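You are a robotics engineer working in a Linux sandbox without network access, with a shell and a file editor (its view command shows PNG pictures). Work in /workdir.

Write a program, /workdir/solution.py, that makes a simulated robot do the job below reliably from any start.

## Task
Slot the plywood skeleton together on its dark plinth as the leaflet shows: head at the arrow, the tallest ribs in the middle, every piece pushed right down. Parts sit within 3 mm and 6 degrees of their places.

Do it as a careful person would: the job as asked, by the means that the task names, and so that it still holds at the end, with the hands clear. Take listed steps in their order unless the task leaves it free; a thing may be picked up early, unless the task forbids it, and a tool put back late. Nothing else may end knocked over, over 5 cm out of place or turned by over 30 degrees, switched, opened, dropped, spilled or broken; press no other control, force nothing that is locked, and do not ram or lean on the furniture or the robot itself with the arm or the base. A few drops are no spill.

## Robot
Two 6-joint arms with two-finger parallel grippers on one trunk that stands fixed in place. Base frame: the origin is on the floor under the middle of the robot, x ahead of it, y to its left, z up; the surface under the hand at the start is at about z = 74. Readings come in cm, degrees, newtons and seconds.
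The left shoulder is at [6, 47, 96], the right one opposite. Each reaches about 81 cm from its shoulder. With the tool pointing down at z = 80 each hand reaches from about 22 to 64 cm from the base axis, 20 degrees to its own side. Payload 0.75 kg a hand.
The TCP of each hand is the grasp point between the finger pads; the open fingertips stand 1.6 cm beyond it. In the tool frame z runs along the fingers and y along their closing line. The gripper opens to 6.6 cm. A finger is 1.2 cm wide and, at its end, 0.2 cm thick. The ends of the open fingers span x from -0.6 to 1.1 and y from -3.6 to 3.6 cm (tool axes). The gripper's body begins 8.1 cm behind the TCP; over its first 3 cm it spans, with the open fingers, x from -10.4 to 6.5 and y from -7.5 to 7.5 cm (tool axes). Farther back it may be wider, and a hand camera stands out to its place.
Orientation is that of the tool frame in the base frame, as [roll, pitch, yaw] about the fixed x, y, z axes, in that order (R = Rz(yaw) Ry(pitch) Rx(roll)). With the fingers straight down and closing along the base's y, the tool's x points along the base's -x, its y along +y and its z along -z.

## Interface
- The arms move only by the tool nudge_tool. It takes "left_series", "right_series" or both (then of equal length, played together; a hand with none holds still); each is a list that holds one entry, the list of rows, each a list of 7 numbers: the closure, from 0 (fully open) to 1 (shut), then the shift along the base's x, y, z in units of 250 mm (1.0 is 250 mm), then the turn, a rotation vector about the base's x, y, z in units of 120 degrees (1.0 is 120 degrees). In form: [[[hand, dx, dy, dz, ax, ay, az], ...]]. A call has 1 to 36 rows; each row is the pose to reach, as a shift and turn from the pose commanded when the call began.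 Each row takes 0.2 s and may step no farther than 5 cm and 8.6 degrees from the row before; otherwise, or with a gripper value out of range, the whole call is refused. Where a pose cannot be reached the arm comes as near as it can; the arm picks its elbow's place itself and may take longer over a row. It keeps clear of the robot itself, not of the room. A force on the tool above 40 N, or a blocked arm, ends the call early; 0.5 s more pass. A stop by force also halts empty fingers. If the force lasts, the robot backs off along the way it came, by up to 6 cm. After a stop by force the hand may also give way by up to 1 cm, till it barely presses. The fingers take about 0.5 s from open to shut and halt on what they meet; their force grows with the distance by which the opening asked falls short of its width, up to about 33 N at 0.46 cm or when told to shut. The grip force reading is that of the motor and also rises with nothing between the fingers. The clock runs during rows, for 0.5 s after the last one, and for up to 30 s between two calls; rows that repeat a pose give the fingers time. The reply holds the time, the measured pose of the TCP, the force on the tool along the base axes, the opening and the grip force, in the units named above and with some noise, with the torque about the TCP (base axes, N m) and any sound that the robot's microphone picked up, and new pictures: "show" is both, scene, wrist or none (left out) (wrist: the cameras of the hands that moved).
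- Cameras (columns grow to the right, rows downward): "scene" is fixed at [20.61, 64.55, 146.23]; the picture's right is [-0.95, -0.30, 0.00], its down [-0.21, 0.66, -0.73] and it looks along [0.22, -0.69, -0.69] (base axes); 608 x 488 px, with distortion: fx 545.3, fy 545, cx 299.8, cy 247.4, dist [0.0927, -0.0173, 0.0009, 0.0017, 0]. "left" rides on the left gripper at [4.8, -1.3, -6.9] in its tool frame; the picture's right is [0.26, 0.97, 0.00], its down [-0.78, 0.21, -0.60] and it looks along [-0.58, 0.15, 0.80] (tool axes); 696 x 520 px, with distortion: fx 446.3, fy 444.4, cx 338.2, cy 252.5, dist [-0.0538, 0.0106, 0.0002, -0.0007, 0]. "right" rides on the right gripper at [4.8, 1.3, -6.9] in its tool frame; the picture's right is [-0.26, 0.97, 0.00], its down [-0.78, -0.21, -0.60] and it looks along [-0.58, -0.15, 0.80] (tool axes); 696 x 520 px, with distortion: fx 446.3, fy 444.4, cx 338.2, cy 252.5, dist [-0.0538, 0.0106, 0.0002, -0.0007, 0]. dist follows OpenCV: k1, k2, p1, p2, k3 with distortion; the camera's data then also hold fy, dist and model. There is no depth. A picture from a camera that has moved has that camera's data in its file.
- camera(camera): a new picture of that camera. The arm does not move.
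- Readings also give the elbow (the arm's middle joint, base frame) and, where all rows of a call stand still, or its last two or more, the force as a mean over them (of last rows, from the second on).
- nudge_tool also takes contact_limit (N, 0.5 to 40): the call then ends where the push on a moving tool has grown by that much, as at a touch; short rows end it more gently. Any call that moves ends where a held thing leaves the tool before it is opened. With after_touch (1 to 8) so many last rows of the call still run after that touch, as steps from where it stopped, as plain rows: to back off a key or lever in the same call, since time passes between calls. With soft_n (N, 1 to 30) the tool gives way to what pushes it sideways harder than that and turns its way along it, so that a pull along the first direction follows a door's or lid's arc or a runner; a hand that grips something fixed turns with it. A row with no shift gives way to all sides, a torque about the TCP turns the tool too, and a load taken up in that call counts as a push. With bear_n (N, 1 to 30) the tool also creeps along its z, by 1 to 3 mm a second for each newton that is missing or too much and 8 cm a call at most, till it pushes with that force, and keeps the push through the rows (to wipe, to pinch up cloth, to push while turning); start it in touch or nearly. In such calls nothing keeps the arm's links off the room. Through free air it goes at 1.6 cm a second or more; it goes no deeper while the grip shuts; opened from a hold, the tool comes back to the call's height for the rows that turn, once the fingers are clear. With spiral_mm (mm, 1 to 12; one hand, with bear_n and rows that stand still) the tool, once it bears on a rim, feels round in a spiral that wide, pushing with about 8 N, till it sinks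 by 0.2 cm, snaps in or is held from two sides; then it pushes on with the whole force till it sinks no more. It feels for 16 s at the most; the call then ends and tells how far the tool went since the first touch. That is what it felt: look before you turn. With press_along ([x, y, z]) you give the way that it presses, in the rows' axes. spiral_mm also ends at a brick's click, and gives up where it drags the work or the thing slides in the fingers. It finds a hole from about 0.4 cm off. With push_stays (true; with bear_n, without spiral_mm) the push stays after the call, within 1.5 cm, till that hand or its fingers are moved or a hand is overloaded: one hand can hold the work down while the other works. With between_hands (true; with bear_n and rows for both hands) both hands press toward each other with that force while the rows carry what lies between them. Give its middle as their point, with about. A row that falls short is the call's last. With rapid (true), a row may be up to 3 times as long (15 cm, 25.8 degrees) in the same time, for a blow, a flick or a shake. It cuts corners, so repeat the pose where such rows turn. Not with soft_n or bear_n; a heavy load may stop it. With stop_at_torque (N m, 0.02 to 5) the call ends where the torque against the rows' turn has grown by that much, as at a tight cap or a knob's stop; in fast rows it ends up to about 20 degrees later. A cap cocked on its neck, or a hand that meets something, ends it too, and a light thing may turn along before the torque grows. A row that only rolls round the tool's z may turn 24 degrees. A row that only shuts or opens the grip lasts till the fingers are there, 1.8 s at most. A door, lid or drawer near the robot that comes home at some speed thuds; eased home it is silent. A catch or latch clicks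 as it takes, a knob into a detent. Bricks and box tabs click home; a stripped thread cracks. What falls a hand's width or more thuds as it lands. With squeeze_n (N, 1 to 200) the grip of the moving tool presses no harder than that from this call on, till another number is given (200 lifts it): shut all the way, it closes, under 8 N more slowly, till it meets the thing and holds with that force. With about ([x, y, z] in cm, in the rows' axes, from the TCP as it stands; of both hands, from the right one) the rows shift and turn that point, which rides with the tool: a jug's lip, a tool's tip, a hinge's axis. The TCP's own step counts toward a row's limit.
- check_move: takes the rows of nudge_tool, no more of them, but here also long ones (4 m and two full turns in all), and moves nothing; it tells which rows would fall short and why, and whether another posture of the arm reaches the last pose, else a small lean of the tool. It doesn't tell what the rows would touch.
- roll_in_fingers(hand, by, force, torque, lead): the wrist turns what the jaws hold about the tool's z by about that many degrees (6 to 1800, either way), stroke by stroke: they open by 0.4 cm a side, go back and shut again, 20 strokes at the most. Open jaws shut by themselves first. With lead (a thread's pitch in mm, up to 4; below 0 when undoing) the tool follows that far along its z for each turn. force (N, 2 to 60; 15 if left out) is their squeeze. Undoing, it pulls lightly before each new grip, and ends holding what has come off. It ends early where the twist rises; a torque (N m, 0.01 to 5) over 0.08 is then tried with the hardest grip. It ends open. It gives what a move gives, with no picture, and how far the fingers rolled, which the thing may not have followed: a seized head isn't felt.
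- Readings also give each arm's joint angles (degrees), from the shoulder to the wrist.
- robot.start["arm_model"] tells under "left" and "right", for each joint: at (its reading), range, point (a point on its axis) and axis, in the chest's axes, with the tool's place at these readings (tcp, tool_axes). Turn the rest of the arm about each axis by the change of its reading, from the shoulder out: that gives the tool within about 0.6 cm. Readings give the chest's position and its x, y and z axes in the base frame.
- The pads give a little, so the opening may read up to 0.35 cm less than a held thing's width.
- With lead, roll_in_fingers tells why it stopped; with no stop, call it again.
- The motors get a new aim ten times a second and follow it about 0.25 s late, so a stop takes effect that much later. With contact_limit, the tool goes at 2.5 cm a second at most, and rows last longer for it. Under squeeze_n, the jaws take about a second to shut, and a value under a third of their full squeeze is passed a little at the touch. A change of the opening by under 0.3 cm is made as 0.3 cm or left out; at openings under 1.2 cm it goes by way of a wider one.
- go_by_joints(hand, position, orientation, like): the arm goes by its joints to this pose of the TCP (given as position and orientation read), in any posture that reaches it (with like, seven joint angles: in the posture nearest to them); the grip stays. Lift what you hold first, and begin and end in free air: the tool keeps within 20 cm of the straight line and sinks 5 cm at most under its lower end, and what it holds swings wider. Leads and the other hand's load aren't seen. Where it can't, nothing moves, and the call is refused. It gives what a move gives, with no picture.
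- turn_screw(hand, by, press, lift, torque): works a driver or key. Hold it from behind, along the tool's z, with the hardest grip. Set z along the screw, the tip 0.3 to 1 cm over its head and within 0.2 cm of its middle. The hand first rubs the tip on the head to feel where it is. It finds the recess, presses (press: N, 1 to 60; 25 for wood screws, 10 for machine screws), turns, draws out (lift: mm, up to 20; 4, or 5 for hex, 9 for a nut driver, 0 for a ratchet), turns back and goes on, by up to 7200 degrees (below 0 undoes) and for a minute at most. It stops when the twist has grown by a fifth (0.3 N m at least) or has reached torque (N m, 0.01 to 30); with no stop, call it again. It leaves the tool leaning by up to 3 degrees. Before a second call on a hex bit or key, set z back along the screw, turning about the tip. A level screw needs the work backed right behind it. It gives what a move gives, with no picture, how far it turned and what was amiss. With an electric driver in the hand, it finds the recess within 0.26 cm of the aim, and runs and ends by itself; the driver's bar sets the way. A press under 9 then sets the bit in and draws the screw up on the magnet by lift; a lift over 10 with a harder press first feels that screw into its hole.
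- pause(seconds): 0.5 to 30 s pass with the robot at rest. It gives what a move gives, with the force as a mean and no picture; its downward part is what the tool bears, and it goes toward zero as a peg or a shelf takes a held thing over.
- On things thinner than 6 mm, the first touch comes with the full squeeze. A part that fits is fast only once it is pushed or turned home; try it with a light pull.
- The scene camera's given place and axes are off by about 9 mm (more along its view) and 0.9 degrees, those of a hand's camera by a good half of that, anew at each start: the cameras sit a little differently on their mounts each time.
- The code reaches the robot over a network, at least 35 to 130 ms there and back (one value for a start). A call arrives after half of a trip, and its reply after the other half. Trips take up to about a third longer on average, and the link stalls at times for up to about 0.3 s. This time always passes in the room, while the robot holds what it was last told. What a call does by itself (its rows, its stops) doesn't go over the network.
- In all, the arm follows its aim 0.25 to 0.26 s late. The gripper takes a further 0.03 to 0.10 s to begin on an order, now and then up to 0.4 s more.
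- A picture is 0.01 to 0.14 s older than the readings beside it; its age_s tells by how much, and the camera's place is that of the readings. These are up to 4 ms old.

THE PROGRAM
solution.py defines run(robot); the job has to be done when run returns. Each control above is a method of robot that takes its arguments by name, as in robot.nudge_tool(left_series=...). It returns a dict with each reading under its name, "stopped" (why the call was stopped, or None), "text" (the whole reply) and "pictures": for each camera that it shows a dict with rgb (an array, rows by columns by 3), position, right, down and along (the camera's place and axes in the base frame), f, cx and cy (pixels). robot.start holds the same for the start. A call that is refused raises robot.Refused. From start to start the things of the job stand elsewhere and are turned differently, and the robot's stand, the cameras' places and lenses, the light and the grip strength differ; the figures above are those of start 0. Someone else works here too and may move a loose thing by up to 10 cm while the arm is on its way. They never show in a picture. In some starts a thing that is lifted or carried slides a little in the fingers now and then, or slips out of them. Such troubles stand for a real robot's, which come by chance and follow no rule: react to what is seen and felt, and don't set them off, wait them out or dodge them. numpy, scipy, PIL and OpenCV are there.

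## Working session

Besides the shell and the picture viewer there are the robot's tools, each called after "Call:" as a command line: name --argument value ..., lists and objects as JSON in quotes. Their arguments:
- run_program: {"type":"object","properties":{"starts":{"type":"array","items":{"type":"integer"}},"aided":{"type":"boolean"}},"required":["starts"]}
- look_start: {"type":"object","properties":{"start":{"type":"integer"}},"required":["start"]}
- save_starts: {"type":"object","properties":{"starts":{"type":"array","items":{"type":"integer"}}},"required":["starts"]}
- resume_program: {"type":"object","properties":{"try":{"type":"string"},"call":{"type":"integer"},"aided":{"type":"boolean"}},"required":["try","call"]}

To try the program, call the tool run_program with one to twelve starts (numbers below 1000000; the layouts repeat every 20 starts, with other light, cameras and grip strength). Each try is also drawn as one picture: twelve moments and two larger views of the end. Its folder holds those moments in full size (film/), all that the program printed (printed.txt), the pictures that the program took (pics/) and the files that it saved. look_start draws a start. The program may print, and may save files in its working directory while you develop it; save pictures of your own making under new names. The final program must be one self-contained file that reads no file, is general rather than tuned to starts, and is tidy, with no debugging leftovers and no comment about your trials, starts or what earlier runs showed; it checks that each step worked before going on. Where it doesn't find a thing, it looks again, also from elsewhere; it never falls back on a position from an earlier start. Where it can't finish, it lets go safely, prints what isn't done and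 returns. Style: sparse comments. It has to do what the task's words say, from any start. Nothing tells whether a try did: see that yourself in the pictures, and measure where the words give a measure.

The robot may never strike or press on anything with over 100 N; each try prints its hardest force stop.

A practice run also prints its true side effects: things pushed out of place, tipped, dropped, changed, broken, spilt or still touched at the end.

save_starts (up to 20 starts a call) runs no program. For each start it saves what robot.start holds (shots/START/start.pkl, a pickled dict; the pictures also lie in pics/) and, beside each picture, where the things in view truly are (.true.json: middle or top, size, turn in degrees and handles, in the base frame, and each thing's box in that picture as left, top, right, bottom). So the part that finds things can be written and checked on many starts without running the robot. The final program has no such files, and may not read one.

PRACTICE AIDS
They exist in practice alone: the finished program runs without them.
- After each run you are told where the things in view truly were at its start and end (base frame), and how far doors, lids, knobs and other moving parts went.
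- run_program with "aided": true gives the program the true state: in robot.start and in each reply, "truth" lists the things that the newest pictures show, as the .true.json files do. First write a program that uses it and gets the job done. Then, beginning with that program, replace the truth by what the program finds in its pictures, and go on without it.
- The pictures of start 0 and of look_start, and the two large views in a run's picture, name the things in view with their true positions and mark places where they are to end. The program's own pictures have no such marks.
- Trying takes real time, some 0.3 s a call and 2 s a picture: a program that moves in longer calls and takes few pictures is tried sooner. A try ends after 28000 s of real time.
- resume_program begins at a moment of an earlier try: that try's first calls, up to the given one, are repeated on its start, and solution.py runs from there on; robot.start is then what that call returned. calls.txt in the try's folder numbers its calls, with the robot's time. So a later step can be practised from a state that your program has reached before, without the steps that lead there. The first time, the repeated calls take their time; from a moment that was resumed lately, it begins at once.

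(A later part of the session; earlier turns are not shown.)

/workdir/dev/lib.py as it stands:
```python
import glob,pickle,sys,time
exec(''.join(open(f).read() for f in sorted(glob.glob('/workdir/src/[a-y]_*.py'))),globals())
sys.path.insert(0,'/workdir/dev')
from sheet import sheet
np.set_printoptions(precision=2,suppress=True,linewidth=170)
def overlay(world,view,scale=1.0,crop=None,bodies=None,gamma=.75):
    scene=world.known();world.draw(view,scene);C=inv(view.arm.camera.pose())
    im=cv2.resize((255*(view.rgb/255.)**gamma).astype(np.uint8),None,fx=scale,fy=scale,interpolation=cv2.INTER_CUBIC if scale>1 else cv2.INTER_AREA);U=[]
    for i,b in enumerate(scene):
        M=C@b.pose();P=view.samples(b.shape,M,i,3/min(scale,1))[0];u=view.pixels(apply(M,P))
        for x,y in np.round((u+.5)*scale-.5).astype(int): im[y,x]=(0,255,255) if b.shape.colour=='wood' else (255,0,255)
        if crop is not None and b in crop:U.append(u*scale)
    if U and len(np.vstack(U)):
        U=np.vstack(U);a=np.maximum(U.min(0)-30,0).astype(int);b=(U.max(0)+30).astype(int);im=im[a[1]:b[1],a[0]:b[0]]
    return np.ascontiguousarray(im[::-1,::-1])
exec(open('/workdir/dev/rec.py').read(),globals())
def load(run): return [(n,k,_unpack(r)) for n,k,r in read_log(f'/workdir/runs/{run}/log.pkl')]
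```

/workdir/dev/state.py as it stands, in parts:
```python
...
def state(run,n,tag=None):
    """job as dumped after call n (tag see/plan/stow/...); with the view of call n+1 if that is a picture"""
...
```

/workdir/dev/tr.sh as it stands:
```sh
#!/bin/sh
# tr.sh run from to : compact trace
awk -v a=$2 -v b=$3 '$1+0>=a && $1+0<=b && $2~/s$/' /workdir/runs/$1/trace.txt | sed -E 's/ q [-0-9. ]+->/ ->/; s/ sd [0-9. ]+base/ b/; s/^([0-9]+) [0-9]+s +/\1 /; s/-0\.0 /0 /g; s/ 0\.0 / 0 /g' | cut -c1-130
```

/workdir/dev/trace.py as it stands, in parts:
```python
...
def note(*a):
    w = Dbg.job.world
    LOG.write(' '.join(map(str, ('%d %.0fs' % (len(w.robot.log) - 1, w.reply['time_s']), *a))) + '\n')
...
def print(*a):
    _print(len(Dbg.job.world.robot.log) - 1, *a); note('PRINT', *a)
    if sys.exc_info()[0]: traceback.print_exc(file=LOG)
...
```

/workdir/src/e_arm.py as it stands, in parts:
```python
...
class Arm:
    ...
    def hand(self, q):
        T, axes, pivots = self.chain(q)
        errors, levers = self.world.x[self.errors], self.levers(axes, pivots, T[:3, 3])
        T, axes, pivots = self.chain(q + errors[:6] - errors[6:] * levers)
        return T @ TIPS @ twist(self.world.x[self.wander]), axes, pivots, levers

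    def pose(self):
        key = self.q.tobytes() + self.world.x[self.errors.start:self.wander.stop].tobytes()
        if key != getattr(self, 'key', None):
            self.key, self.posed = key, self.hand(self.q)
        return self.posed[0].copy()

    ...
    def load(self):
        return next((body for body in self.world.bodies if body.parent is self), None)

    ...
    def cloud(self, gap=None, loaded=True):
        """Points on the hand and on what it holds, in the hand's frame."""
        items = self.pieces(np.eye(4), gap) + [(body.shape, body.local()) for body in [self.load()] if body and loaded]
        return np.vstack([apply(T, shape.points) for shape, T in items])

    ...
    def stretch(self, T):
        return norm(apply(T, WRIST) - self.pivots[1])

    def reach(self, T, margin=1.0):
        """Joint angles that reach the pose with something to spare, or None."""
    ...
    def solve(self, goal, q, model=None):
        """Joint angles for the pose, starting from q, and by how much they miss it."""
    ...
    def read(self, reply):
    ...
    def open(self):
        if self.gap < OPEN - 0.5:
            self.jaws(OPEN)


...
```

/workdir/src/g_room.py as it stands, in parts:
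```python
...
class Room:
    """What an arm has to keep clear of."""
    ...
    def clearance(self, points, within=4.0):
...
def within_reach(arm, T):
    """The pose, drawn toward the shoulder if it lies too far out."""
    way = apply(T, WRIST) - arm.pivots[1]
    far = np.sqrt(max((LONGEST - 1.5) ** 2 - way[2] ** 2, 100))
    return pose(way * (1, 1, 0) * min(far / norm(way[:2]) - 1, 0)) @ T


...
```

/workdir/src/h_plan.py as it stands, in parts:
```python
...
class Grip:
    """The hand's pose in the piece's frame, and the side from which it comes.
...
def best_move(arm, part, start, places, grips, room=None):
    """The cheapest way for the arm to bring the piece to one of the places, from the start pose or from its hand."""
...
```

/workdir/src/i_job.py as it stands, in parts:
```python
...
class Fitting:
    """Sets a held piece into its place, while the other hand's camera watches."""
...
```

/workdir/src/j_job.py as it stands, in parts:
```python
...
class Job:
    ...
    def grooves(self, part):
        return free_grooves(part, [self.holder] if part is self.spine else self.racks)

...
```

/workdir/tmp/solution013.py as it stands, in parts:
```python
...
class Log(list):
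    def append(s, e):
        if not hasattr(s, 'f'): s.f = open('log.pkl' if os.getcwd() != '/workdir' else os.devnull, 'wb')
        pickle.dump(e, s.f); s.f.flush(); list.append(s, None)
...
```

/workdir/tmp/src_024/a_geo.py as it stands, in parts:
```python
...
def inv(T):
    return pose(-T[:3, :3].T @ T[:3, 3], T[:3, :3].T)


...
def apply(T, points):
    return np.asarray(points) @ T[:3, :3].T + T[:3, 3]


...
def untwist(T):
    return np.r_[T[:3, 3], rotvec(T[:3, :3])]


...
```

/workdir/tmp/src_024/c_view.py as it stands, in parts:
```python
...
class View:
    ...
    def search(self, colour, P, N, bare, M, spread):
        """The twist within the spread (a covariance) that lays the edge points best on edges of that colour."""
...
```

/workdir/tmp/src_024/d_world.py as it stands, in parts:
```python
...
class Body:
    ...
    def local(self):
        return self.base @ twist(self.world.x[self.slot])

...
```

```bash
cd /workdir && grep -n "PICK\|PUT\|PRINT\|STOW\|STOCK" runs/025_start61/trace.txt | tail -50; dev/tr.sh 025_start61 540 680 | cut -c1-200 | head -150
```

```text
475:660 1025s PRINT Trouble: the skull half does not go in.
487:    m = Dbg.move = f.move; note('PUT', m.place.base.name, F(m.place.nominal[:2, 3], 1)); Dbg.tries.append([AB(m.part.name), 0]); old(f)
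492:660 1025s STOW
493:661 1026s PUT rack 1.2 3.6
494:661 1026s PRINT Trouble while putting back: the right arm finds no room there.
503:    m = Dbg.move = f.move; note('PUT', m.place.base.name, F(m.place.nominal[:2, 3], 1)); Dbg.tries.append([AB(m.part.name), 0]); old(f)
513:661 1026s STOCK
516:673 1062s STOW
517:674 1066s PUT rack 1.2 3.6
518:674 1066s PRINT Trouble while putting back: the right arm finds no room there.
527:    m = Dbg.move = f.move; note('PUT', m.place.base.name, F(m.place.nominal[:2, 3], 1)); Dbg.tries.append([AB(m.part.name), 0]); old(f)
537:674 1066s STOW
538:675 1067s PUT rack 1.2 -3.6
539:675 1067s PRINT Trouble while putting back: the right arm finds no room there.
548:    m = Dbg.move = f.move; note('PUT', m.place.base.name, F(m.place.nominal[:2, 3], 1)); Dbg.tries.append([AB(m.part.name), 0]); old(f)
560:678 1075s PRINT Trouble: no arm can bring the skull half to its place.
577:678 1075s STOW
578:678 1075s STOCK
582:717 1163s PRINT Trouble: the skull half was not found.
591:    Dbg.move = None; _dump(job, _sf, 'stock'); note('STOCK'); old(job, stray)
596:717 1163s STOW
597:717 1163s STOCK
601:755 1251s PRINT Trouble: the skull half was not found.
610:    Dbg.move = None; _dump(job, _sf, 'stock'); note('STOCK'); old(job, stray)
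615:755 1251s STOW
616:755 1251s STOCK
620:793 1341s PRINT Trouble: the skull half was not found.
629:    Dbg.move = None; _dump(job, _sf, 'stock'); note('STOCK'); old(job, stray)
634:793 1341s STOW
635:793 1341s STOCK
639:831 1428s PRINT Trouble: the skull half was not found.
648:    Dbg.move = None; _dump(job, _sf, 'stock'); note('STOCK'); old(job, stray)
653:831 1428s STOW
654:831 1428s STOCK
658:867 1511s PRINT Trouble: the skull half was not found.
667:    Dbg.move = None; _dump(job, _sf, 'stock'); note('STOCK'); old(job, stray)
672:867 1511s STOW
673:867 1511s STOCK
677:905 1598s PRINT Trouble: the skull half was not found.
686:    Dbg.move = None; _dump(job, _sf, 'stock'); note('STOCK'); old(job, stray)
691:905 1598s STOW
692:905 1598s STOCK
696:943 1685s PRINT Trouble: the skull half was not found.
705:    Dbg.move = None; _dump(job, _sf, 'stock'); note('STOCK'); old(job, stray)
710:943 1685s STOW
711:943 1685s STOCK
715:981 1773s PRINT Trouble: the skull half was not found.
724:    Dbg.move = None; _dump(job, _sf, 'stock'); note('STOCK'); old(job, stray)
729:981 1773s STOW
730:982 1779s PRINT Not done: the skull half is not in its place.
540 see r 98-99999-99---9 err -0.2 0 -0.1 |0.8 0.1 0.1 sunk 0.4 b 43.64 -8.83 -86.6
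540 PICK skull half L w0.6(-1.3,2.0)t5 c0.6
543 see l 78
548 gap 0.48 -1.4 0 -1.3 |0.0 0 0.0
548 PUT plinth -13.4 -1.4
550 mv20 lag -0.4 -0.9 -1.4 -> 0.8 -0.5 37.7 |0.0 0 0.1
551 vantage yaw 56 dip 28 dist 28 of 15
552 see l 98-8-9-9-88---98 err -0.1 -0.8 36.1 |-0.1 0.2 0.8 sunk 0.1 b 43.54 -8.80 -87.2
553 see r -7-99899-89---99 err 0 -0.8 35.7 |0 0.2 0.8 sunk 0 b 43.59 -8.77 -87.1
554 mv1 lag -0.3 -0.3 0 -> 0.3 -0.3 28.6 |-0.1 0 0.3
555 see l 98-9---9-88---98 err 0.2 -0.3 28.7 |-0.1 0 0.3 sunk 0.2 b 43.59 -8.79 -87.1
556 see r -7-99999-89---99 err 0.2 -0.3 28.5 |-0.1 0 0.3 sunk 0.2 b 43.58 -8.79 -87.1
557 mv4 lag -0.4 0.4 -1.5 -> -0.4 -0.4 16.0 |-0.2 0.2 0.0
558 see r -7-89899-89---99 err -0.1 -0.5 16.2 |-0.1 0 -0.1 sunk 0.2 b 43.56 -8.82 -87.1
560 mv2 lag -0.7 0.7 -1.5 -> -0.7 -0.6 6.0 |-0.2 0 -0.2
561 see r -7-99899-89---88 err 0.7 -0.9 6.9 |-0.3 -1.0 -0.3 sunk 0.2 b 43.54 -8.81 -87.1
562 mv1 lag -0.5 0.4 -1.7 -> -0.5 -0.5 3.7 |0.1 -0.9 -0.4
563 see r -7-89999-99---99 err 1.0 -0.9 3.7 |0.1 -0.8 -0.4 sunk 0.1 b 43.55 -8.74 -87.1
564 mv1 lag -0.7 -1.2 0.3 -> 1.1 -0.8 3.5 |0.1 -0.9 -0.4
565 see r -7-99899-89---99 err 1.1 -0.9 3.5 |0.2 -1.0 -0.4 sunk 0.2 b 43.55 -8.77 -87.1
566 mv1 lag -0.9 -0.3 -0.2 -> 0.3 -1.0 1.3 |0.1 -1.3 -0.7
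567 see r -7-89999-99---99 err 0.2 -0.2 0.5 |0.1 -1.1 -0.4 sunk 0.5 b 43.54 -8.70 -87.2
570 see r -8-89999-89---89 err 0.1 0 -0.2 |0.6 -1.6 0.1 sunk 0.2 b 43.55 -8.83 -87.2
570 PICK skull half R w0.6(-2.9,1.9)t35 c3.3
572 see r 89
577 gap 0.52 0.9 0 0.6 |0.0 0.1 0.0
577 PUT plinth -13.4 1.4
579 mv26 lag -1.4 -0.9 -2.2 -> 3.8 -4.3 37.4 |-0.2 -0.1 0.2
581 vantage yaw -8 dip 42 dist 29 of 19
582 see r -9-------------99 err 2.9 -5.5 36.4 |-0.5 -0.3 0.4 sunk -0.1 b 43.62 -8.86 -87.2
583 see l 999999-9-99---999 err 3.7 -5.5 37.2 |-0.6 -0.3 0.1 sunk 0 b 43.60 -8.79 -87.0
584 mv2 lag -0.5 -0.2 1.4 -> 0.2 -0.4 29.9 |0 -0.1 0.2
585 see r -9-------------98 err 0 -0.7 29.8 |0.0 -0.1 0.3 sunk 0 b 43.60 -8.80 -87.0
586 see l 999898-9-99---999 err 0.1 -0.5 30.0 |0 0 0.2 sunk 0 b 43.61 -8.80 -87.0
587 mv1 lag 0.7 0.3 2.1 -> -0.3 0.6 30.0 |0.1 0.2 -0.2
588 mv1 lag 0.7 0.3 1.7 -> -0.3 0.9 29.6 |0.4 0.2 0.3
589 mv1 lag 0.7 0.3 1.6 -> -0.3 0.9 29.4 |0.4 0.2 0.3
590 mv1 lag 0.8 0.3 1.6 -> -0.3 1.0 29.4 |0.4 0.2 0.3
591 mv1 lag 0.8 0.2 1.3 -> -0.2 1.0 29.3 |0.4 0.1 0.3
592 mv4 lag -0.9 -1.7 -3.5 -> 1.7 -0.8 14.2 |-0.1 -0.4 0.3
593 see l 9999-9-9-99---799 err 1.0 0 13.4 |0.1 -0.5 0 sunk -1.0 b 43.61 -8.81 -87.0
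595 mv2 lag 0.4 0.4 1.8 -> -0.4 0.8 9.3 |0.2 0 0.0
596 see l 9998-9-9-99---899 err -1.0 0.6 13.0 |0.2 -8.7 0.4 sunk -1.6 b 43.58 -8.84 -87.1
598 mv4 lag -0.2 -0.4 0.2 -> -0.6 0.5 29.2 |0.5 -8.7 0.4
600 vantage yaw -8 dip 28 dist 23 of 19
601 see r -9-------------97 err -1.0 0.6 34.2 |0.3 -9.7 1.3 sunk -0.9 b 43.40 -8.83 -87.9
602 see l 98-99999-98---799 err 0.1 0.4 35.8 |0.5 -10.3 0.7 sunk -0.4 b 43.53 -8.79 -87.3
603 mv4 lag 0.8 0.8 0.3 -> -1.0 1.5 28.6 |0.3 -0.3 -0.0
604 see r -9-------------98 err -1.4 1.0 28.5 |0.3 -0.5 -0.2 sunk -0.3 b 43.54 -8.80 -87.2
605 see l 97-99999-98---698 err -1.2 1.1 28.8 |0.4 -0.6 -0.1 sunk -0.5 b 43.55 -8.79 -87.2
606 mv1 lag 0.8 1.4 1.2 -> -1.3 1.1 29.3 |0.5 -0.2 0.2
607 mv1 lag 0.8 1.2 1.2 -> -1.1 1.0 29.3 |0.5 -0.2 0.1
608 mv1 lag 0.9 1.1 1.4 -> -1.0 1.1 29.5 |0.5 -0.2 0.1
609 mv1 lag 0.9 1.1 1.5 -> -1.0 1.1 29.6 |0.5 -0.2 0.2
610 mv1 lag 1.0 1.0 1.7 -> -0.9 1.2 29.8 |0.5 -0.2 0.2
611 mv5 lag -0.2 0.9 0.1 -> -0.9 0.1 17.6 |0.0 -0.2 -0.1
612 see l 98-99999-98---799 err -1.2 -0.3 17.1 |0.1 -0.1 -0.1 sunk -0.6 b 43.52 -8.79 -87.2
613 mv1 lag -1.3 0.7 -0.9 -> -0.7 -1.1 15.7 |0.0 -0.2 0.1
614 mv1 lag 0.5 1.9 2.0 -> -1.9 1.1 17.4 |0.2 0.2 0.2
615 mv2 lag -0.8 0.8 0.4 -> -0.8 -0.5 15.3 |0.2 0.2 0.1
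617 mv3 lag 0.9 1.1 3.1 -> -1.1 1.4 10.4 |0.5 0.4 0.1
618 see l 99-98999-99---798 err -1.3 0.5 11.0 |0.4 0.8 0.4 sunk -0.4 b 43.52 -8.80 -87.3
619 mv2 lag -0.1 1.1 2.9 -> -1.1 0.1 8.2 |0.1 0.7 0.0
620 see l 98-99999-98---999 err -1.9 0.4 7.5 |0.2 1.1 0.4 sunk -0.7 b 43.52 -8.79 -87.3
621 mv2 lag 0.1 2.3 4.1 -> -2.4 0.1 7.3 |0.2 1.4 0.4
622 see l 99-99999-98---899 err -2.0 0.2 7.7 |0 1.2 0.8 sunk -0.7 b 43.54 -8.80 -87.2
623 mv3 lag 1.2 2.3 7.2 -> -2.3 1.4 8.3 |0.5 1.6 1.1
624 see l 99-99999-99---899 err -2.1 0.8 7.9 |0.4 1.3 0.1 sunk -0.9 b 43.56 -8.81 -87.2
625 mv4 lag -0.3 1.4 -0.7 -> -1.4 -0.1 16.7 |-0.2 0.4 0.2
626 see l 99-99999-98---798 err -1.7 0.6 17.1 |0.1 0 0.3 sunk -1.3 b 43.54 -8.85 -87.2
627 mv1 lag 0.5 0.4 0.7 -> -0.4 0.7 17.1 |0.5 0.2 0.5
629 mv4 lag 1.0 0 2.0 -> 0 0.7 9.3 |0.2 0.3 -0.0
630 see l 98-87889-88---899 err -0.7 0.9 13.8 |0.1 -7.7 0.5 sunk -1.0 b 43.55 -8.84 -87.2
632 mv4 lag -0.6 0.5 0.9 -> -1.1 0.3 29.8 |0.0 -7.7 0.6
635 vantage yaw -88 dip 28 dist 23 of 19
636 see r ---------------98 err -1.2 3.2 37.7 |0.2 -8.5 -0.7 sunk -1.0 b 43.49 -8.79 -87.4
637 see l 98-8----------X88 err -0.5 2.6 38.9 |0.8 -9.1 -1.2 sunk 0.6 b 43.54 -8.76 -87.1
638 mv4 lag 1.5 -0.1 -0.7 -> -0.2 2.2 27.6 |0.5 -0.2 0.1
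639 see r -9------------X98 err 0.3 1.1 26.8 |0.4 -0.3 -0.1 sunk 0.4 b 43.59 -8.74 -87.0
640 see l 99-8----------688 err 0.8 0.9 27.7 |0.4 -0.3 0 sunk 1.4 b 43.57 -8.73 -87.0
641 mv1 lag 1.1 -0.2 0.3 -> 0.2 1.0 28.3 |0.2 0 -0.2
642 mv1 lag -0.1 0.9 1.5 -> -1.0 0.2 29.5 |0.1 0.1 0.3
643 mv1 lag 0.2 -0.1 0.3 -> 0.1 0.2 28.3 |0 -0.1 -0.0
644 mv4 lag 1.8 1.5 12.6 -> -1.5 1.8 29.7 |0.9 0.9 -0.2
645 see l 98-9----------789 err -0.3 1.6 29.7 |0.8 0.7 0 sunk 1.4 b 43.56 -8.71 -87.0
646 mv5 lag 3.4 2.2 14.2 -> -2.2 3.0 30.2 |0.8 0.9 -0.0
647 mv6 lag 4.7 2.5 15.6 -> -2.5 3.4 30.4 |0.9 1.3 -0.3
648 mv6 lag 4.3 2.8 16.1 -> -2.8 2.1 30.3 |0.5 1.3 -0.3
650 mv8 lag 6.1 4.6 25.1 -> -4.6 3.5 31.6 |1.4 1.8 -0.6
651 see l 98-7----------788 err -2.9 2.4 32.0 |1.4 1.8 -0.8 sunk 1.6 b 43.62 -8.69 -87.0
652 mv10 lag 6.2 4.8 27.9 -> -4.8 3.8 32.3 |1.5 2.0 -0.2
653 see l 99-8----------988 err -3.6 3.2 32.3 |1.4 1.8 -0.5 sunk 1.2 b 43.59 -8.67 -87.0
654 mv11 lag 7.3 3.5 30.0 -> -3.4 4.8 32.3 |1.8 1.9 -0.8
655 see l 98-8----------887 err -3.1 4.8 31.8 |2.3 2.0 -0.4 sunk 0.8 b 43.61 -8.71 -87.0
656 mv11 lag 6.2 3.3 31.1 -> -3.2 3.7 31.5 |1.6 1.9 -0.2
657 see l 98-8----------889 err -3.7 4.3 30.8 |1.5 2.2 -0.4 sunk 0.2 b 43.56 -8.74 -87.0
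659 mv1 lag 0 0.1 -1.2 -> -3.7 4.0 30.4 |1.3 1.8 -0.4
660 PRINT Trouble: the skull half does not go in.
660 STOW
661 PUT rack 1.2 3.6
661 PRINT Trouble while putting back: the right arm finds no room there.
661 STOCK
673 CHECK faults [] worst 0.5 0.5 1.0 |3.1 5.1 1.4 at [13  6 14 13 14  6]
673 racks ['', ''] [np.float64(0.9689922480620154), np.float64(0.9485294117647058)]
673 STOW
674 PUT rack 1.2 3.6
674 PRINT Trouble while putting back: the right arm finds no room there.
674 STOW
675 PUT rack 1.2 -3.6
675 PRINT Trouble while putting back: the right arm finds no room there.
676 mv17 lag 0.9 -0.4 0.3 -> 217.8 18.5 54.5 |-68.0 -14.9 -141.5
677 mv7 lag -0.3 0.5 0.1 -> 216.6 19.4 24.3 |-68.0 -15.2 -141.2
678 PRINT Trouble: no arm can bring the skull half to its place.
678 STOW
678 STOCK
```

```bash
cd /workdir && cat dev/cs.py; python dev/cs.py 1 2 025_start61 593 596 602 630 && echo ok
```

```text
# contact sheet of see-overlays: cs.py run scale cols n1 n2 ...
import sys,cv2,numpy as np,glob
sys.path.insert(0,'/workdir/dev');from sheet import sheet
ims=[]
for a in sys.argv[3:]:
    if '_' in a or a=='tmp': run=a;continue
    n,*c=a.split(':');im=cv2.imread(('/workdir/tmp/see/%04d.jpg'%int(n)) if run=='tmp' else '/workdir/runs/%s/see/%04d.jpg'%(run,int(n)))[...,::-1].copy()
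    if c: x,y,z=map(float,c);w,h=int(696/z),int(520/z);x=int(np.clip(x-w/2,0,696-w));y=int(np.clip(y-h/2,0,520-h));im=cv2.resize(im[y:y+h,x:x+w],(696,520),interpolation=cv2.INTER_CUBIC)
    cv2.putText(im,n,(5,25),0,.9,(255,255,0),2);ims.append(im)
sheet(ims,'/workdir/tmp/a.png',int(sys.argv[2]),float(sys.argv[1]))
ok
```

View /workdir/tmp/a.png

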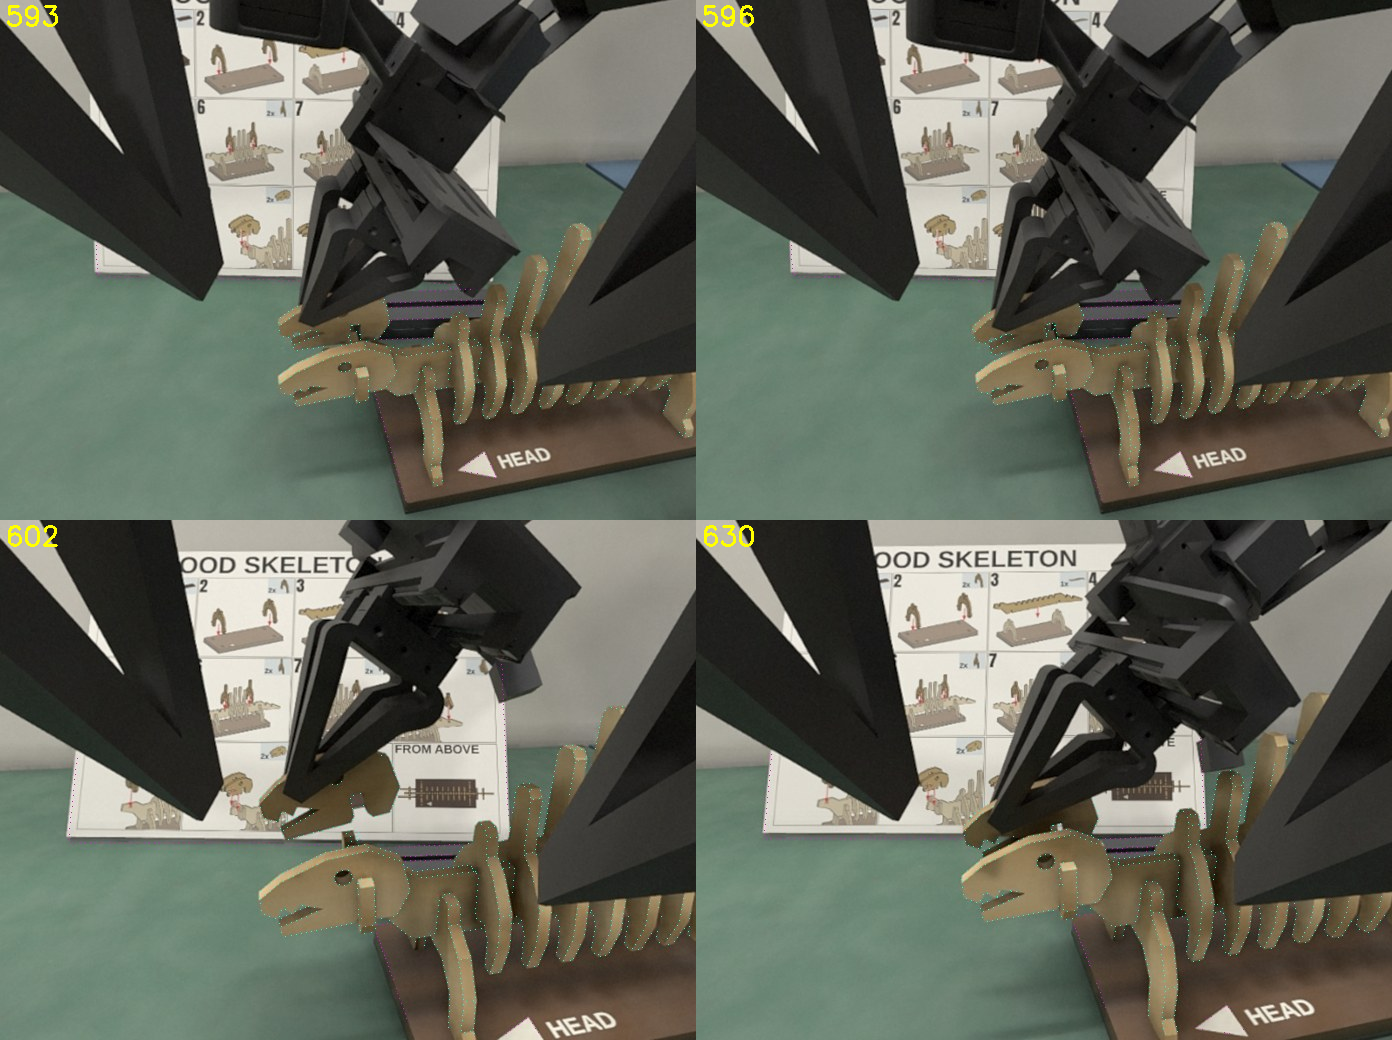

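```bash
cd /workdir && cat > dev/gripstats.py <<'EOF'
import sys,glob,re,collections
rows=[]
for pat in sys.argv[2:]:
  for d in sorted(glob.glob('/workdir/runs/'+pat)):
    cur=None
    for l in open(d+'/trace.txt'):
        if ' PICK ' in l and 'note(' not in l: cur=dict(run=d.split('/')[-1],pick=l.split('PICK ')[1].strip(),n=int(l.split()[0]),sees=0,put='',tr='',rot=0);rows.append(cur)
        elif cur and ' PUT ' in l and 'note(' not in l: cur['put']+=l.split('PUT ')[1].strip()+';'
        elif cur and ' see ' in l and ' err ' in l:
            cur['sees']+=1
            e=l.split(' err ')[1].replace('|','').split()
            if float(e[2])<20: cur['rot']=max(cur['rot'],abs(float(e[4])))
        elif cur and ' PRINT ' in l and 'Trouble' in l and not cur['tr']: cur['tr']=l.split('PRINT ')[1].strip()
for r in sorted(rows,key=lambda r:r['pick']):
    if re.search(sys.argv[1],r['pick']): print(r['run'],r['n'],r['pick'],'|',r['put'][:22],'sees',r['sees'],'rot %.1f'%r['rot'],r['tr'][:50])
EOF
python dev/gripstats.py skull '023*' '024*' '025*'
```

```text
025_start52 573 skull half L w0.6(-1.3,2.0)t0 c0.6 | plinth -13.4 1.4; sees 10 rot 4.2 
025_start47 484 skull half L w0.6(-1.3,2.0)t0 c0.7 | plinth -13.4 -1.4; sees 10 rot 3.5 
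025_start47 541 skull half L w0.6(-1.3,2.0)t0 c0.7 | plinth -13.4 1.4; sees 9 rot 5.0 
023_start23 538 skull half L w0.6(-1.3,2.0)t10 c0.5 | plinth -13.4 1.4; sees 16 rot 3.1 
024_start32 520 skull half L w0.6(-1.3,2.0)t10 c0.5 | plinth -13.4 -1.4; sees 9 rot 4.7 
025_start52 631 skull half L w0.6(-1.3,2.0)t10 c0.5 | plinth -13.4 -1.4; sees 10 rot 9.4 
023_start17 607 skull half L w0.6(-1.3,2.0)t10 c0.6 | plinth -13.4 1.4; sees 10 rot 4.6 
023_start17 680 skull half L w0.6(-1.3,2.0)t10 c0.6 | plinth -13.4 -1.4; sees 10 rot 3.8 
023_start19 503 skull half L w0.6(-1.3,2.0)t10 c0.6 |  sees 0 rot 0.0 Trouble: the right arm finds no free way.
024_start27 647 skull half L w0.6(-1.3,2.0)t10 c0.6 | plinth -13.4 1.4; sees 12 rot 4.4 
024_start32 577 skull half L w0.6(-1.3,2.0)t10 c0.6 | plinth -13.4 1.4; sees 10 rot 5.0 
023_start16 583 skull half L w0.6(-1.3,2.0)t10 c0.7 | plinth -13.4 1.4; sees 10 rot 3.8 
023_start16 692 skull half L w0.6(-1.3,2.0)t10 c0.7 | plinth -13.4 -1.4; sees 10 rot 5.2 
023_start20 558 skull half L w0.6(-1.3,2.0)t10 c0.7 | plinth -13.4 -1.4; sees 24 rot 6.9 Trouble: the skull half does not sit in its place.
024_start25 562 skull half L w0.6(-1.3,2.0)t10 c0.7 | plinth -13.4 -1.4; sees 10 rot 0.5 
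024_start25 621 skull half L w0.6(-1.3,2.0)t15 c0.9 | plinth -13.4 1.4; sees 16 rot 10.3 
025_start51 528 skull half L w0.6(-1.3,2.0)t20 c0.9 | plinth -13.4 -1.4; sees 8 rot 2.1 
025_start51 585 skull half L w0.6(-1.3,2.0)t20 c0.9 | plinth -13.4 1.4; sees 10 rot 9.0 
024_start29 511 skull half L w0.6(-1.3,2.0)t25 c1.6 | plinth -13.4 -1.4;rack sees 22 rot 5.6 Trouble: the skull half cannot be held over its pl
025_start49 463 skull half L w0.6(-1.3,2.0)t30 c1.6 | plinth -13.4 -1.4; sees 10 rot 3.8 
023_start18 506 skull half L w0.6(-1.3,2.0)t5 c0.6 | plinth -13.4 -1.4; sees 10 rot 2.5 
023_start23 611 skull half L w0.6(-1.3,2.0)t5 c0.6 | plinth -13.4 -1.4; sees 10 rot 4.1 
025_start59 492 skull half L w0.6(-1.3,2.0)t5 c0.6 | plinth -13.4 1.4; sees 9 rot 5.2 
025_start59 545 skull half L w0.6(-1.3,2.0)t5 c0.6 | plinth -13.4 -1.4; sees 10 rot 2.1 
025_start61 540 skull half L w0.6(-1.3,2.0)t5 c0.6 | plinth -13.4 -1.4; sees 10 rot 1.6 
024_start27 723 skull half L w0.6(-1.3,2.0)t5 c0.7 | plinth -13.4 -1.4; sees 20 rot 7.7 
025_start48 508 skull half L w0.6(-1.3,2.0)t5 c0.7 | plinth -13.4 -1.4; sees 10 rot 4.7 
025_start48 568 skull half L w0.6(-1.3,2.0)t5 c0.7 | plinth -13.4 1.4; sees 10 rot 5.0 
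023_start18 567 skull half L w0.6(-1.3,2.0)t5 c0.8 | plinth -13.4 1.4; sees 10 rot 3.0 
024_start29 624 skull half L w0.6(-2.9,1.9)t30 c1.6 | plinth -13.4 -1.4; sees 10 rot 3.3 
025_start48 540 skull half R w0.6(-1.3,2.0)t0 c0.2 | rack 1.2 3.6; sees 8 rot 0.9 
025_start59 521 skull half R w0.6(-1.3,2.0)t0 c0.2 | rack 1.2 -9.0; sees 7 rot 0.7 
023_start16 621 skull half R w0.6(-1.3,2.0)t0 c0.3 | rack 1.2 10.8; sees 9 rot 0.4 Trouble: the skull half does not sit in its place.
023_start17 643 skull half R w0.6(-1.3,2.0)t0 c0.3 | rack 1.2 7.2; sees 13 rot 1.0 
023_start18 543 skull half R w0.6(-1.3,2.0)t0 c0.3 | rack 1.2 10.8; sees 7 rot 0.7 
023_start23 584 skull half R w0.6(-1.3,2.0)t0 c0.3 | rack 1.2 10.8; sees 9 rot 0.9 
024_start25 593 skull half R w0.6(-1.3,2.0)t0 c0.3 | rack 1.2 10.8; sees 7 rot 0.5 
024_start27 684 skull half R w0.6(-1.3,2.0)t0 c0.3 | rack 1.2 10.8; sees 13 rot 0.9 
024_start32 549 skull half R w0.6(-1.3,2.0)t0 c0.3 | rack 1.2 -12.6; sees 7 rot 0.2 
025_start47 515 skull half R w0.6(-1.3,2.0)t0 c0.3 | rack 1.2 10.8; sees 7 rot 0.8 
025_start51 561 skull half R w0.6(-1.3,2.0)t0 c0.3 | rack 1.2 -9.0; sees 7 rot 0.6 
025_start52 605 skull half R w0.6(-1.3,2.0)t0 c0.3 | rack 1.2 -12.6; sees 7 rot 0.4 
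024_start29 660 skull half R w0.6(-1.3,2.0)t30 c3.1 | plinth -13.4 1.4; sees 7 rot 3.5 Trouble: the skull half was not found.
025_start61 570 skull half R w0.6(-2.9,1.9)t35 c3.3 | plinth -13.4 1.4;rack  sees 26 rot 8.7 Trouble: the skull half does not go in.
025_start49 494 skull half R w0.6(-2.9,1.9)t35 c3.5 | plinth -13.4 1.4; sees 10 rot 1.6 
```

```bash
cd /workdir && python dev/gripstats.py 'c[2-9]\.' '023*' '024*' '025*' | grep -v skull; echo; python dev/gripstats.py . '025*' | awk '{for(i=1;i<=NF;i++) if($i=="sees" && $(i+1)>12) print}'; cat dev/state.py; cat dev/synth.py
```

```text
023_start18 121 backbone L w0.6(-4.0,2.0)t35 c2.3 | plinth 0.0 0.0; sees 7 rot 0.2 
025_start51 91 backbone L w0.6(-6.0,2.0)t50 c3.8 | plinth 0.0 0.0; sees 7 rot 0.1 
024_start25 486 neck crosspiece L w0.6(-1.5,1.2)t10 c2.0 |  sees 0 rot 0.0 Trouble: the left arm cannot reach there.
025_start51 496 neck crosspiece L w0.6(-1.5,1.2)t15 c2.0 | plinth -13.4 0.0; sees 10 rot 0.5 
025_start49 429 neck crosspiece R w5.0(0.0,1.4)t25 c4.3 | plinth -13.4 0.0; sees 9 rot 0.5 
024_start29 479 neck crosspiece R w5.0(0.0,1.4)t25 c4.6 | plinth -13.4 0.0; sees 10 rot 0.4 
024_start28 275 short rib L w0.6(1.5,3.6)t-10 c2.6 | plinth -5.0 0.0; sees 7 rot 0.3 
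024_start32 258 short rib L w0.6(1.5,3.6)t-25 c2.1 | plinth -5.0 0.0; sees 7 rot 0.7 
024_start27 318 short rib L w0.6(1.8,3.6)t-15 c2.1 | plinth -5.0 0.0; sees 7 rot 0.9 
024_start41 286 short rib R w0.6(-1.8,3.6)t15 c2.0 | plinth -5.0 0.0; sees 7 rot 0.5 
024_start28 248 short rib R w0.6(1.5,3.6)t-25 c2.4 | plinth 5.0 0.0; sees 7 rot 1.4 
024_start32 230 short rib R w0.6(1.5,3.6)t25 c2.1 | plinth 5.0 0.0; sees 7 rot 0.3 
024_start25 278 short rib R w0.6(1.5,3.6)t25 c2.2 | plinth 5.0 0.0; sees 7 rot 0.6 
024_start27 344 short rib R w0.6(1.5,3.6)t25 c2.2 | plinth 5.0 0.0; sees 7 rot 2.0 
024_start27 494 shortest rib L w0.6(-1.5,3.6)t15 c3.0 | plinth 7.0 0.0; sees 7 rot 0.5 
023_start21 311 shortest rib L w0.6(-1.5,3.6)t20 c2.8 | plinth -7.0 0.0; sees 7 rot 2.4 
023_start18 321 shortest rib L w0.6(-1.5,3.6)t25 c2.0 | plinth -7.0 0.0; sees 7 rot 0.3 
023_start17 328 shortest rib L w0.6(-1.5,3.6)t25 c2.2 | plinth -7.0 0.0; sees 7 rot 0.8 
023_start20 408 shortest rib L w0.6(-1.5,3.6)t25 c2.3 | plinth -7.0 0.0; sees 7 rot 0.5 
023_start18 352 shortest rib L w0.6(-1.5,3.6)t40 c2.8 | plinth 7.0 0.0; sees 7 rot 0.2 
025_start49 314 shortest rib L w0.6(-1.5,3.6)t45 c2.7 | plinth -7.0 0.0; sees 10 rot 1.0 
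024_start29 326 shortest rib L w0.6(-1.8,3.6)t50 c2.0 | plinth -7.0 0.0; sees 13 rot 6.4 
025_start48 288 shortest rib L w0.6(1.5,3.6)t-10 c4.0 | plinth -7.0 0.0; sees 10 rot 0.9 
025_start47 278 shortest rib L w0.6(1.5,3.6)t-20 c3.1 | plinth -7.0 0.0; sees 8 rot 0.2 
025_start52 283 shortest rib L w0.6(1.5,3.6)t-30 c3.3 | plinth -7.0 0.0; sees 10 rot 0.7 
023_start16 389 shortest rib L w0.6(1.5,3.6)t20 c2.9 | plinth -7.0 0.0; sees 7 rot 0.8 
025_start59 292 shortest rib L w0.6(1.5,3.6)t25 c2.6 | plinth -7.0 0.0; sees 10 rot 3.1 
023_start19 308 shortest rib L w0.6(1.5,3.6)t25 c2.8 | plinth -7.0 0.0; sees 8 rot 0.1 
023_start23 382 shortest rib L w0.6(1.5,3.6)t25 c3.0 | plinth 7.0 0.0; sees 7 rot 0.3 
023_start23 353 shortest rib L w0.6(1.5,3.6)t30 c2.9 | plinth -7.0 0.0; sees 7 rot 0.9 
023_start17 355 shortest rib L w0.6(1.5,3.6)t40 c3.4 | plinth 7.0 0.0; sees 7 rot 0.4 
023_start16 419 shortest rib L w0.6(1.5,3.6)t45 c3.8 | plinth 7.0 0.0; sees 13 rot 0.6 
024_start32 331 shortest rib R w0.6(-1.5,3.6)t15 c2.7 | plinth 7.0 0.0; sees 13 rot 2.9 
023_start20 376 shortest rib R w0.6(-1.5,3.6)t20 c2.2 | plinth 7.0 0.0; sees 8 rot 0.2 
025_start51 337 shortest rib R w0.6(-1.5,3.6)t30 c2.0 | plinth -7.0 0.0; sees 10 rot 2.6 
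023_start19 340 shortest rib R w0.6(0.0,6.2)t20 c4.7 | plinth 7.0 0.0; sees 7 rot 0.6 
025_start59 324 shortest rib R w0.6(1.5,3.6)t-15 c3.6 | plinth 7.0 0.0; sees 9 rot 0.7 
024_start28 450 shortest rib R w0.6(1.5,3.6)t-25 c2.1 | plinth 7.0 0.0; sees 7 rot 0.6 
025_start48 346 shortest rib R w0.6(1.5,3.6)t-25 c3.7 | plinth 7.0 0.0; sees 10 rot 1.0 
025_start47 337 shortest rib R w0.6(1.5,3.6)t25 c2.7 | plinth 7.0 0.0; sees 10 rot 1.1 
025_start61 296 shortest rib R w0.6(1.5,3.6)t25 c2.7 | plinth -7.0 0.0; sees 10 rot 0.3 
025_start52 339 shortest rib R w0.6(1.5,3.6)t25 c3.1 | plinth 7.0 0.0; sees 9 rot 4.2 
023_start21 341 shortest rib R w0.6(1.5,3.6)t25 c3.2 | plinth 7.0 0.0; sees 7 rot 0.3 
025_start61 358 shortest rib R w0.6(1.5,3.6)t30 c2.9 | plinth 7.0 0.0; sees 10 rot 7.5 
024_start27 234 tall rib L w0.6(-1.8,3.6)t15 c2.0 | plinth 3.0 0.0; sees 7 rot 0.2 
024_start32 204 tall rib L w0.6(1.5,3.6)t-25 c2.4 | plinth 3.0 0.0; sees 7 rot 0.3 
024_start39 251 tall rib L w0.6(1.5,3.6)t30 c2.4 | plinth -3.0 0.0; sees 13 rot 3.2 
024_start27 288 tall rib L w0.6(1.8,3.6)t-10 c2.5 | plinth -3.0 0.0; sees 7 rot 0.3 
024_start28 219 tall rib L w0.6(2.0,3.4)t-5 c3.0 | plinth -3.0 0.0; sees 7 rot 1.1 
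024_start41 193 tall rib R w0.6(-2.0,3.4)t15 c2.0 | plinth -3.0 0.0; sees 7 rot 0.3 
024_start39 297 tall rib R w0.6(1.5,3.6)t-10 c2.4 | plinth 3.0 0.0;rack 0. sees 32 rot 2.8 Trouble: the tall rib or its place does not show w
024_start28 176 tall rib R w0.6(1.5,3.6)t-35 c2.8 | plinth 3.0 0.0; sees 13 rot 0.8 
024_start25 209 tall rib R w0.6(1.5,3.6)t25 c2.1 | plinth 3.0 0.0; sees 13 rot 0.5 
024_start41 220 tall rib R w0.6(1.8,3.6)t-10 c2.4 | plinth 3.0 0.0; sees 7 rot 0.1 
024_start27 208 tallest rib L w0.6(0.0,11.1)t25 c2.5 | plinth 1.0 0.0; sees 7 rot 0.4 
024_start39 220 tallest rib L w0.6(1.5,3.6)t40 c2.6 | plinth -1.0 0.0; sees 7 rot 0.3 
025_start51 149 tallest rib L w1.4(0.0,8.9)t50 c2.0 | plinth -1.0 0.0; sees 7 rot 0.5 

025_start59 38 pair of legs R w0.6(0.0,4.2)t0 c0.1 | plinth 9.0 0.0; sees 14 rot 0.9 
025_start48 67 pair of legs R w0.6(0.0,4.2)t15 c0.3 | plinth 9.0 0.0; sees 13 rot 2.0 
025_start61 60 pair of legs R w0.6(0.0,4.2)t20 c0.4 | plinth -9.0 0.0; sees 13 rot 2.3 
025_start61 570 skull half R w0.6(-2.9,1.9)t35 c3.3 | plinth -13.4 1.4;rack  sees 26 rot 8.7 Trouble: the skull half does not go in.
exec(open('/workdir/dev/lib.py').read(),globals())
exec(open('/workdir/dev/dump.py').read(),globals())
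_cache={}
def state(run,n,tag=None):
    """job as dumped after call n (tag see/plan/stow/...); with the view of call n+1 if that is a picture"""
    if run not in _cache: _cache[run]=read_log(f'/workdir/runs/{run}/log.pkl'),read_states(run)
    log,S=_cache[run];S=[s for s in S if s['n']<=n and tag in (None,s['tag'])][-1];n=S['n']
    class Rb: start=_unpack(log[0][2])
    job=Job(Rb);w=job.world;job.log=log;job.n=n
    _restore(job,S,next(e[2] for e in log[n::-1] if 'left_position' in e[2]))
    if n+1<len(log) and log[n+1][0]=='camera':
        side=log[n+1][1]['camera'];return job,w.look(w.arms[side=='right'],_unpack(log[n+1][2])['pictures'][side])
    return job,None
def views_of(job,a,b):
    """the pictures of calls a..b"""
    w=job.world;out=[];now=w.reply
    for i in range(a,min(b+1,len(job.log))):
        if job.log[i][0]=='camera':
            w.read(next(e[2] for e in job.log[i::-1] if 'left_position' in e[2]));side=job.log[i][1]['camera']
            out.append(w.look(w.arms[side=='right'],_unpack(job.log[i][2])['pictures'][side]));out[-1].n=i
    w.read(now);return out
exec(open('/workdir/dev/lib.py').read())
import json
ORDER=[['pair of legs','shortest rib','tall rib','short rib','skull half','shortest rib','tail bone','tallest rib'],['pair of legs','neck crosspiece','tallest rib','tail bone','short rib','tall rib','skull half']]
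def synth(n):
    class Rb: start=pickle.load(open(f'/workdir/shots/{n}/start.pkl','rb'))
    w=World(Rb);T={}
    for f in glob.glob(f'/workdir/shots/{n}/pics/*.true.json'):
        d=json.load(open(f))
        for t in (d if isinstance(d,list) else d.get('things',d.get('truth'))): T[(t['name'],tuple(t['centre']))]=t
    T=list(T.values());get=lambda n:[t for t in T if t['name']==n];Z=np.full(6,.01)
    on=lambda t,yaw:shift(*t['centre'][:2])@turn(z=yaw)
    t=get('dark plinth')[0];pl=w.add('plinth',plinth()).attach(w.table,on(t,t['yaw']),Z)
    t=get('backbone')[0];ho=w.add('holder',holder()).attach(w.table,on(t,t['yaw'])@shift(-1.2),Z);parts=[w.add('backbone',SHAPES['backbone']).attach(ho,shift(z=1.2),Z)]
    w.add('leaflet',leaflet()).attach(w.table,ho.local()@shift(0,4.5)@turn(z=90),Z)
    racks=[]
    for t,names,s in zip(sorted(get('pair of legs'),key=lambda t:-t['centre'][1]),ORDER,(1,-1)):
        r=w.add('rack',rack(len(names))).attach(w.table,on(t,t['yaw']+90)@shift(0,s*(len(names)-1)*1.8),Z);racks.append(r)
        for nm,y in zip(names,r.shape.grooves[::s]): parts.append(w.add(nm,SHAPES[nm]).attach(r,shift(1.15*(nm=='skull half'),y,.5),Z))
    for a in w.arms: w.look(a,Rb.start['pictures'][a.side])
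    return w,pl,racks,parts
def show(m):
    L=m.grip.local;return '%s%s(%.1f,%.1f)t%.0f%s=%.1f'%(m.arm.side[0].upper(),'e' if m.grip.width>.7 else 'f',abs(L[0,3]),L[2,3],-np.arcsin(L[2,0])/RAD,'l%.0f'%(np.arcsin(L[1,2])/RAD) if abs(L[1,2])>.01 and m.grip.width<.7 else '',m.cost)
if __name__=='__main__':
  for n in map(int,sys.argv[1:]):
    w,pl,racks,parts=synth(n);out=[];t0=time.time()
    for step in leaflet_steps(pl):
        while free:=[p for p in step if not p.part]:
            cand=[p for p in parts if p.name==free[0].name and p.root() is not pl]
            try: ms=plan(w,cand,free,racks)
            except Trouble as e: out.append('FAIL');m=Move(None,cand[0],None,free[0],None,0)
            else: out.append('>'.join(map(show,ms)));m=ms[-1]
            m.place.part=m.part.attach(pl,m.place.nominal,np.full(6,.01))
    print(n,'%.0fs'%(time.time()-t0),' '.join(out[2:]).replace('(0.0,','(').replace('f(','('),flush=True)
```

```bash
cd /workdir && cat tmp/scan.py; python tmp/scan.py 2>&1 | tail -20 | cut -c1-420
```

```text
exec(open('/workdir/dev/state.py').read())
import re
rows=[]
for d in sorted(glob.glob('/workdir/runs/02[34]_*')):
    try: log=read_log(d+'/log.pkl')
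    except Exception as e: continue
    class Rb: start=_unpack(log[0][2])
    w=World(Rb)
    for i,e in enumerate(log):
        r=e[2]
        if e[0]!='nudge_tool' or 'left_position' not in r: continue
        a=w.arms['right_series' in e[1]]
        q=np.array(r[a.side+'_joint angles'])[JOINTS];P=a.chain(q)[2]
        if r['stopped'] or 'out of reach' in r['text']: print(d[-11:],i,a.side,'wrist',P[4].round(),'elbow',P[2].round(),q.round(),(r['stopped'] or '')[:90],re.findall(r'[^\n]*out of reach[^\n]*',r['text'])[:1])
        else: rows.append((*P[4],a.sign))
R=np.array(rows);R[:,1]*=R[:,3];R=R[np.argsort(R[:,0])];print(R[:40,:3].round().tolist())
023_start16 320 left wrist [ 27.  27. 105.] elbow [ 12.  42. 126.] [ 44.   4. 131.  37.  31. -70.] stopped in row 8 (left hand): the held thing left the tool; the commanded pose is now the  []
023_start17 448 right wrist [ -7. -11. 116.] elbow [  3. -38. 125.] [109.   7. 100. -10.  78.  94.]  ["right hand out of reach, approached as far as the arm can: row 9 (row 9: the arm would meet the robot's body; short by 3.4 cm and 1.0 degrees)"]
023_start21 525 right wrist [ 41.   1. 104.] elbow [ 24. -23. 102.] [ 54.  67.  18.   1.  92. -40.] stopped in row 1 (right hand): the held thing left the tool; the commanded pose is now the []
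024_start28 522 right wrist [ -7. -10. 116.] elbow [  3. -37. 125.] [109.   8. 100. -17.  79.  94.]  ["right hand out of reach, approached as far as the arm can: row 24 (row 24: the arm would meet the robot's body; short by 1.1 cm and 1.0 degrees)"]
024_start28 604 right wrist [ -8.  -7. 114.] elbow [  1. -34. 123.] [109.  16.  91. -19.  80.  92.]  ["right hand out of reach, approached as far as the arm can: row 8 (row 8: the arm would meet the robot's body; short by 1.2 cm and 0.0 degrees)"]
[[3.0, 6.0, 111.0], [3.0, 6.0, 111.0], [3.0, 0.0, 112.0], [3.0, 0.0, 112.0], [3.0, 1.0, 111.0], [3.0, 1.0, 111.0], [3.0, 0.0, 111.0], [3.0, 0.0, 111.0], [3.0, -1.0, 111.0], [4.0, -0.0, 111.0], [4.0, -0.0, 111.0], [6.0, 3.0, 112.0], [6.0, 2.0, 112.0], [6.0, 2.0, 112.0], [7.0, 6.0, 111.0], [8.0, 9.0, 111.0], [8.0, 9.0, 111.0], [9.0, 4.0, 111.0], [9.0, 4.0, 111.0], [9.0, 8.0, 112.0], [9.0, 8.0, 112.0], [12.0, 7.0, 111.0
```

```bash
cd /workdir && cat > tmp/t1.py <<'EOF'
exec(open('/workdir/dev/state.py').read())
job,_=state('025_start61',660,'stow')
w=job.world;arm=w.arms[1];part=arm.load()
print(untwist(inv(part.local())).round(1))
m=best_move(arm,part,None,job.grooves(part),[Grip(inv(part.local()),arm.gap,0)])
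print(m.cost,m.place.nominal[:2,3],m.place.pose()[:3,3])
f=Fitting(m)
for h in (1.5,3,6,10,15,25):
  for sl in (f.slant,(0,0)):
    T=within_reach(arm,f.hand(f.lead+h,*sl));q,miss=arm.solve(T,arm.home)
    print(h,sl,Room(arm,alone=True).clearance(apply(T,arm.cloud())).round(2),arm.reach(T) is not None,q.round(0),round(miss,2),arm.stretch(T).round(1))
print(arm.range)
EOF
python tmp/t1.py
```

```text
[ -2.9   0.    2.  158.7   0.1 -84.9]
1.0155467945920857 [1.15 3.6 ] [ 30.3  -19.96  74.7 ]
1.5 (-0.28, 10) 1.55 False [ 34.  46.  91.  28.  95. 175.] 6.96 46.5
1.5 (0, 0) 1.54 True [  36.   47.   87.   25.   97. -155.] 0.0 47.7
3 (-0.28, 10) 2.58 False [ 34.  44.  91.  28.  96. 175.] 7.27 46.4
3 (0, 0) 2.58 True [  36.   45.   88.   25.   99. -154.] 0.0 47.6Traceback (most recent call last):
  File "/workdir/tmp/t1.py", line 11, in <module>
    print(h,sl,Room(arm,alone=True).clearance(apply(T,arm.cloud())).round(2),arm.reach(T) is not None,q.round(0),round(miss,2),arm.stretch(T).round(1))
               ^^^^^^^^^^^^^^^^^^^^^^^^^^^^^^^^^^^^^^^^^^^^^^^^^^^^^^^^^^
AttributeError: 'float' object has no attribute 'round'
```

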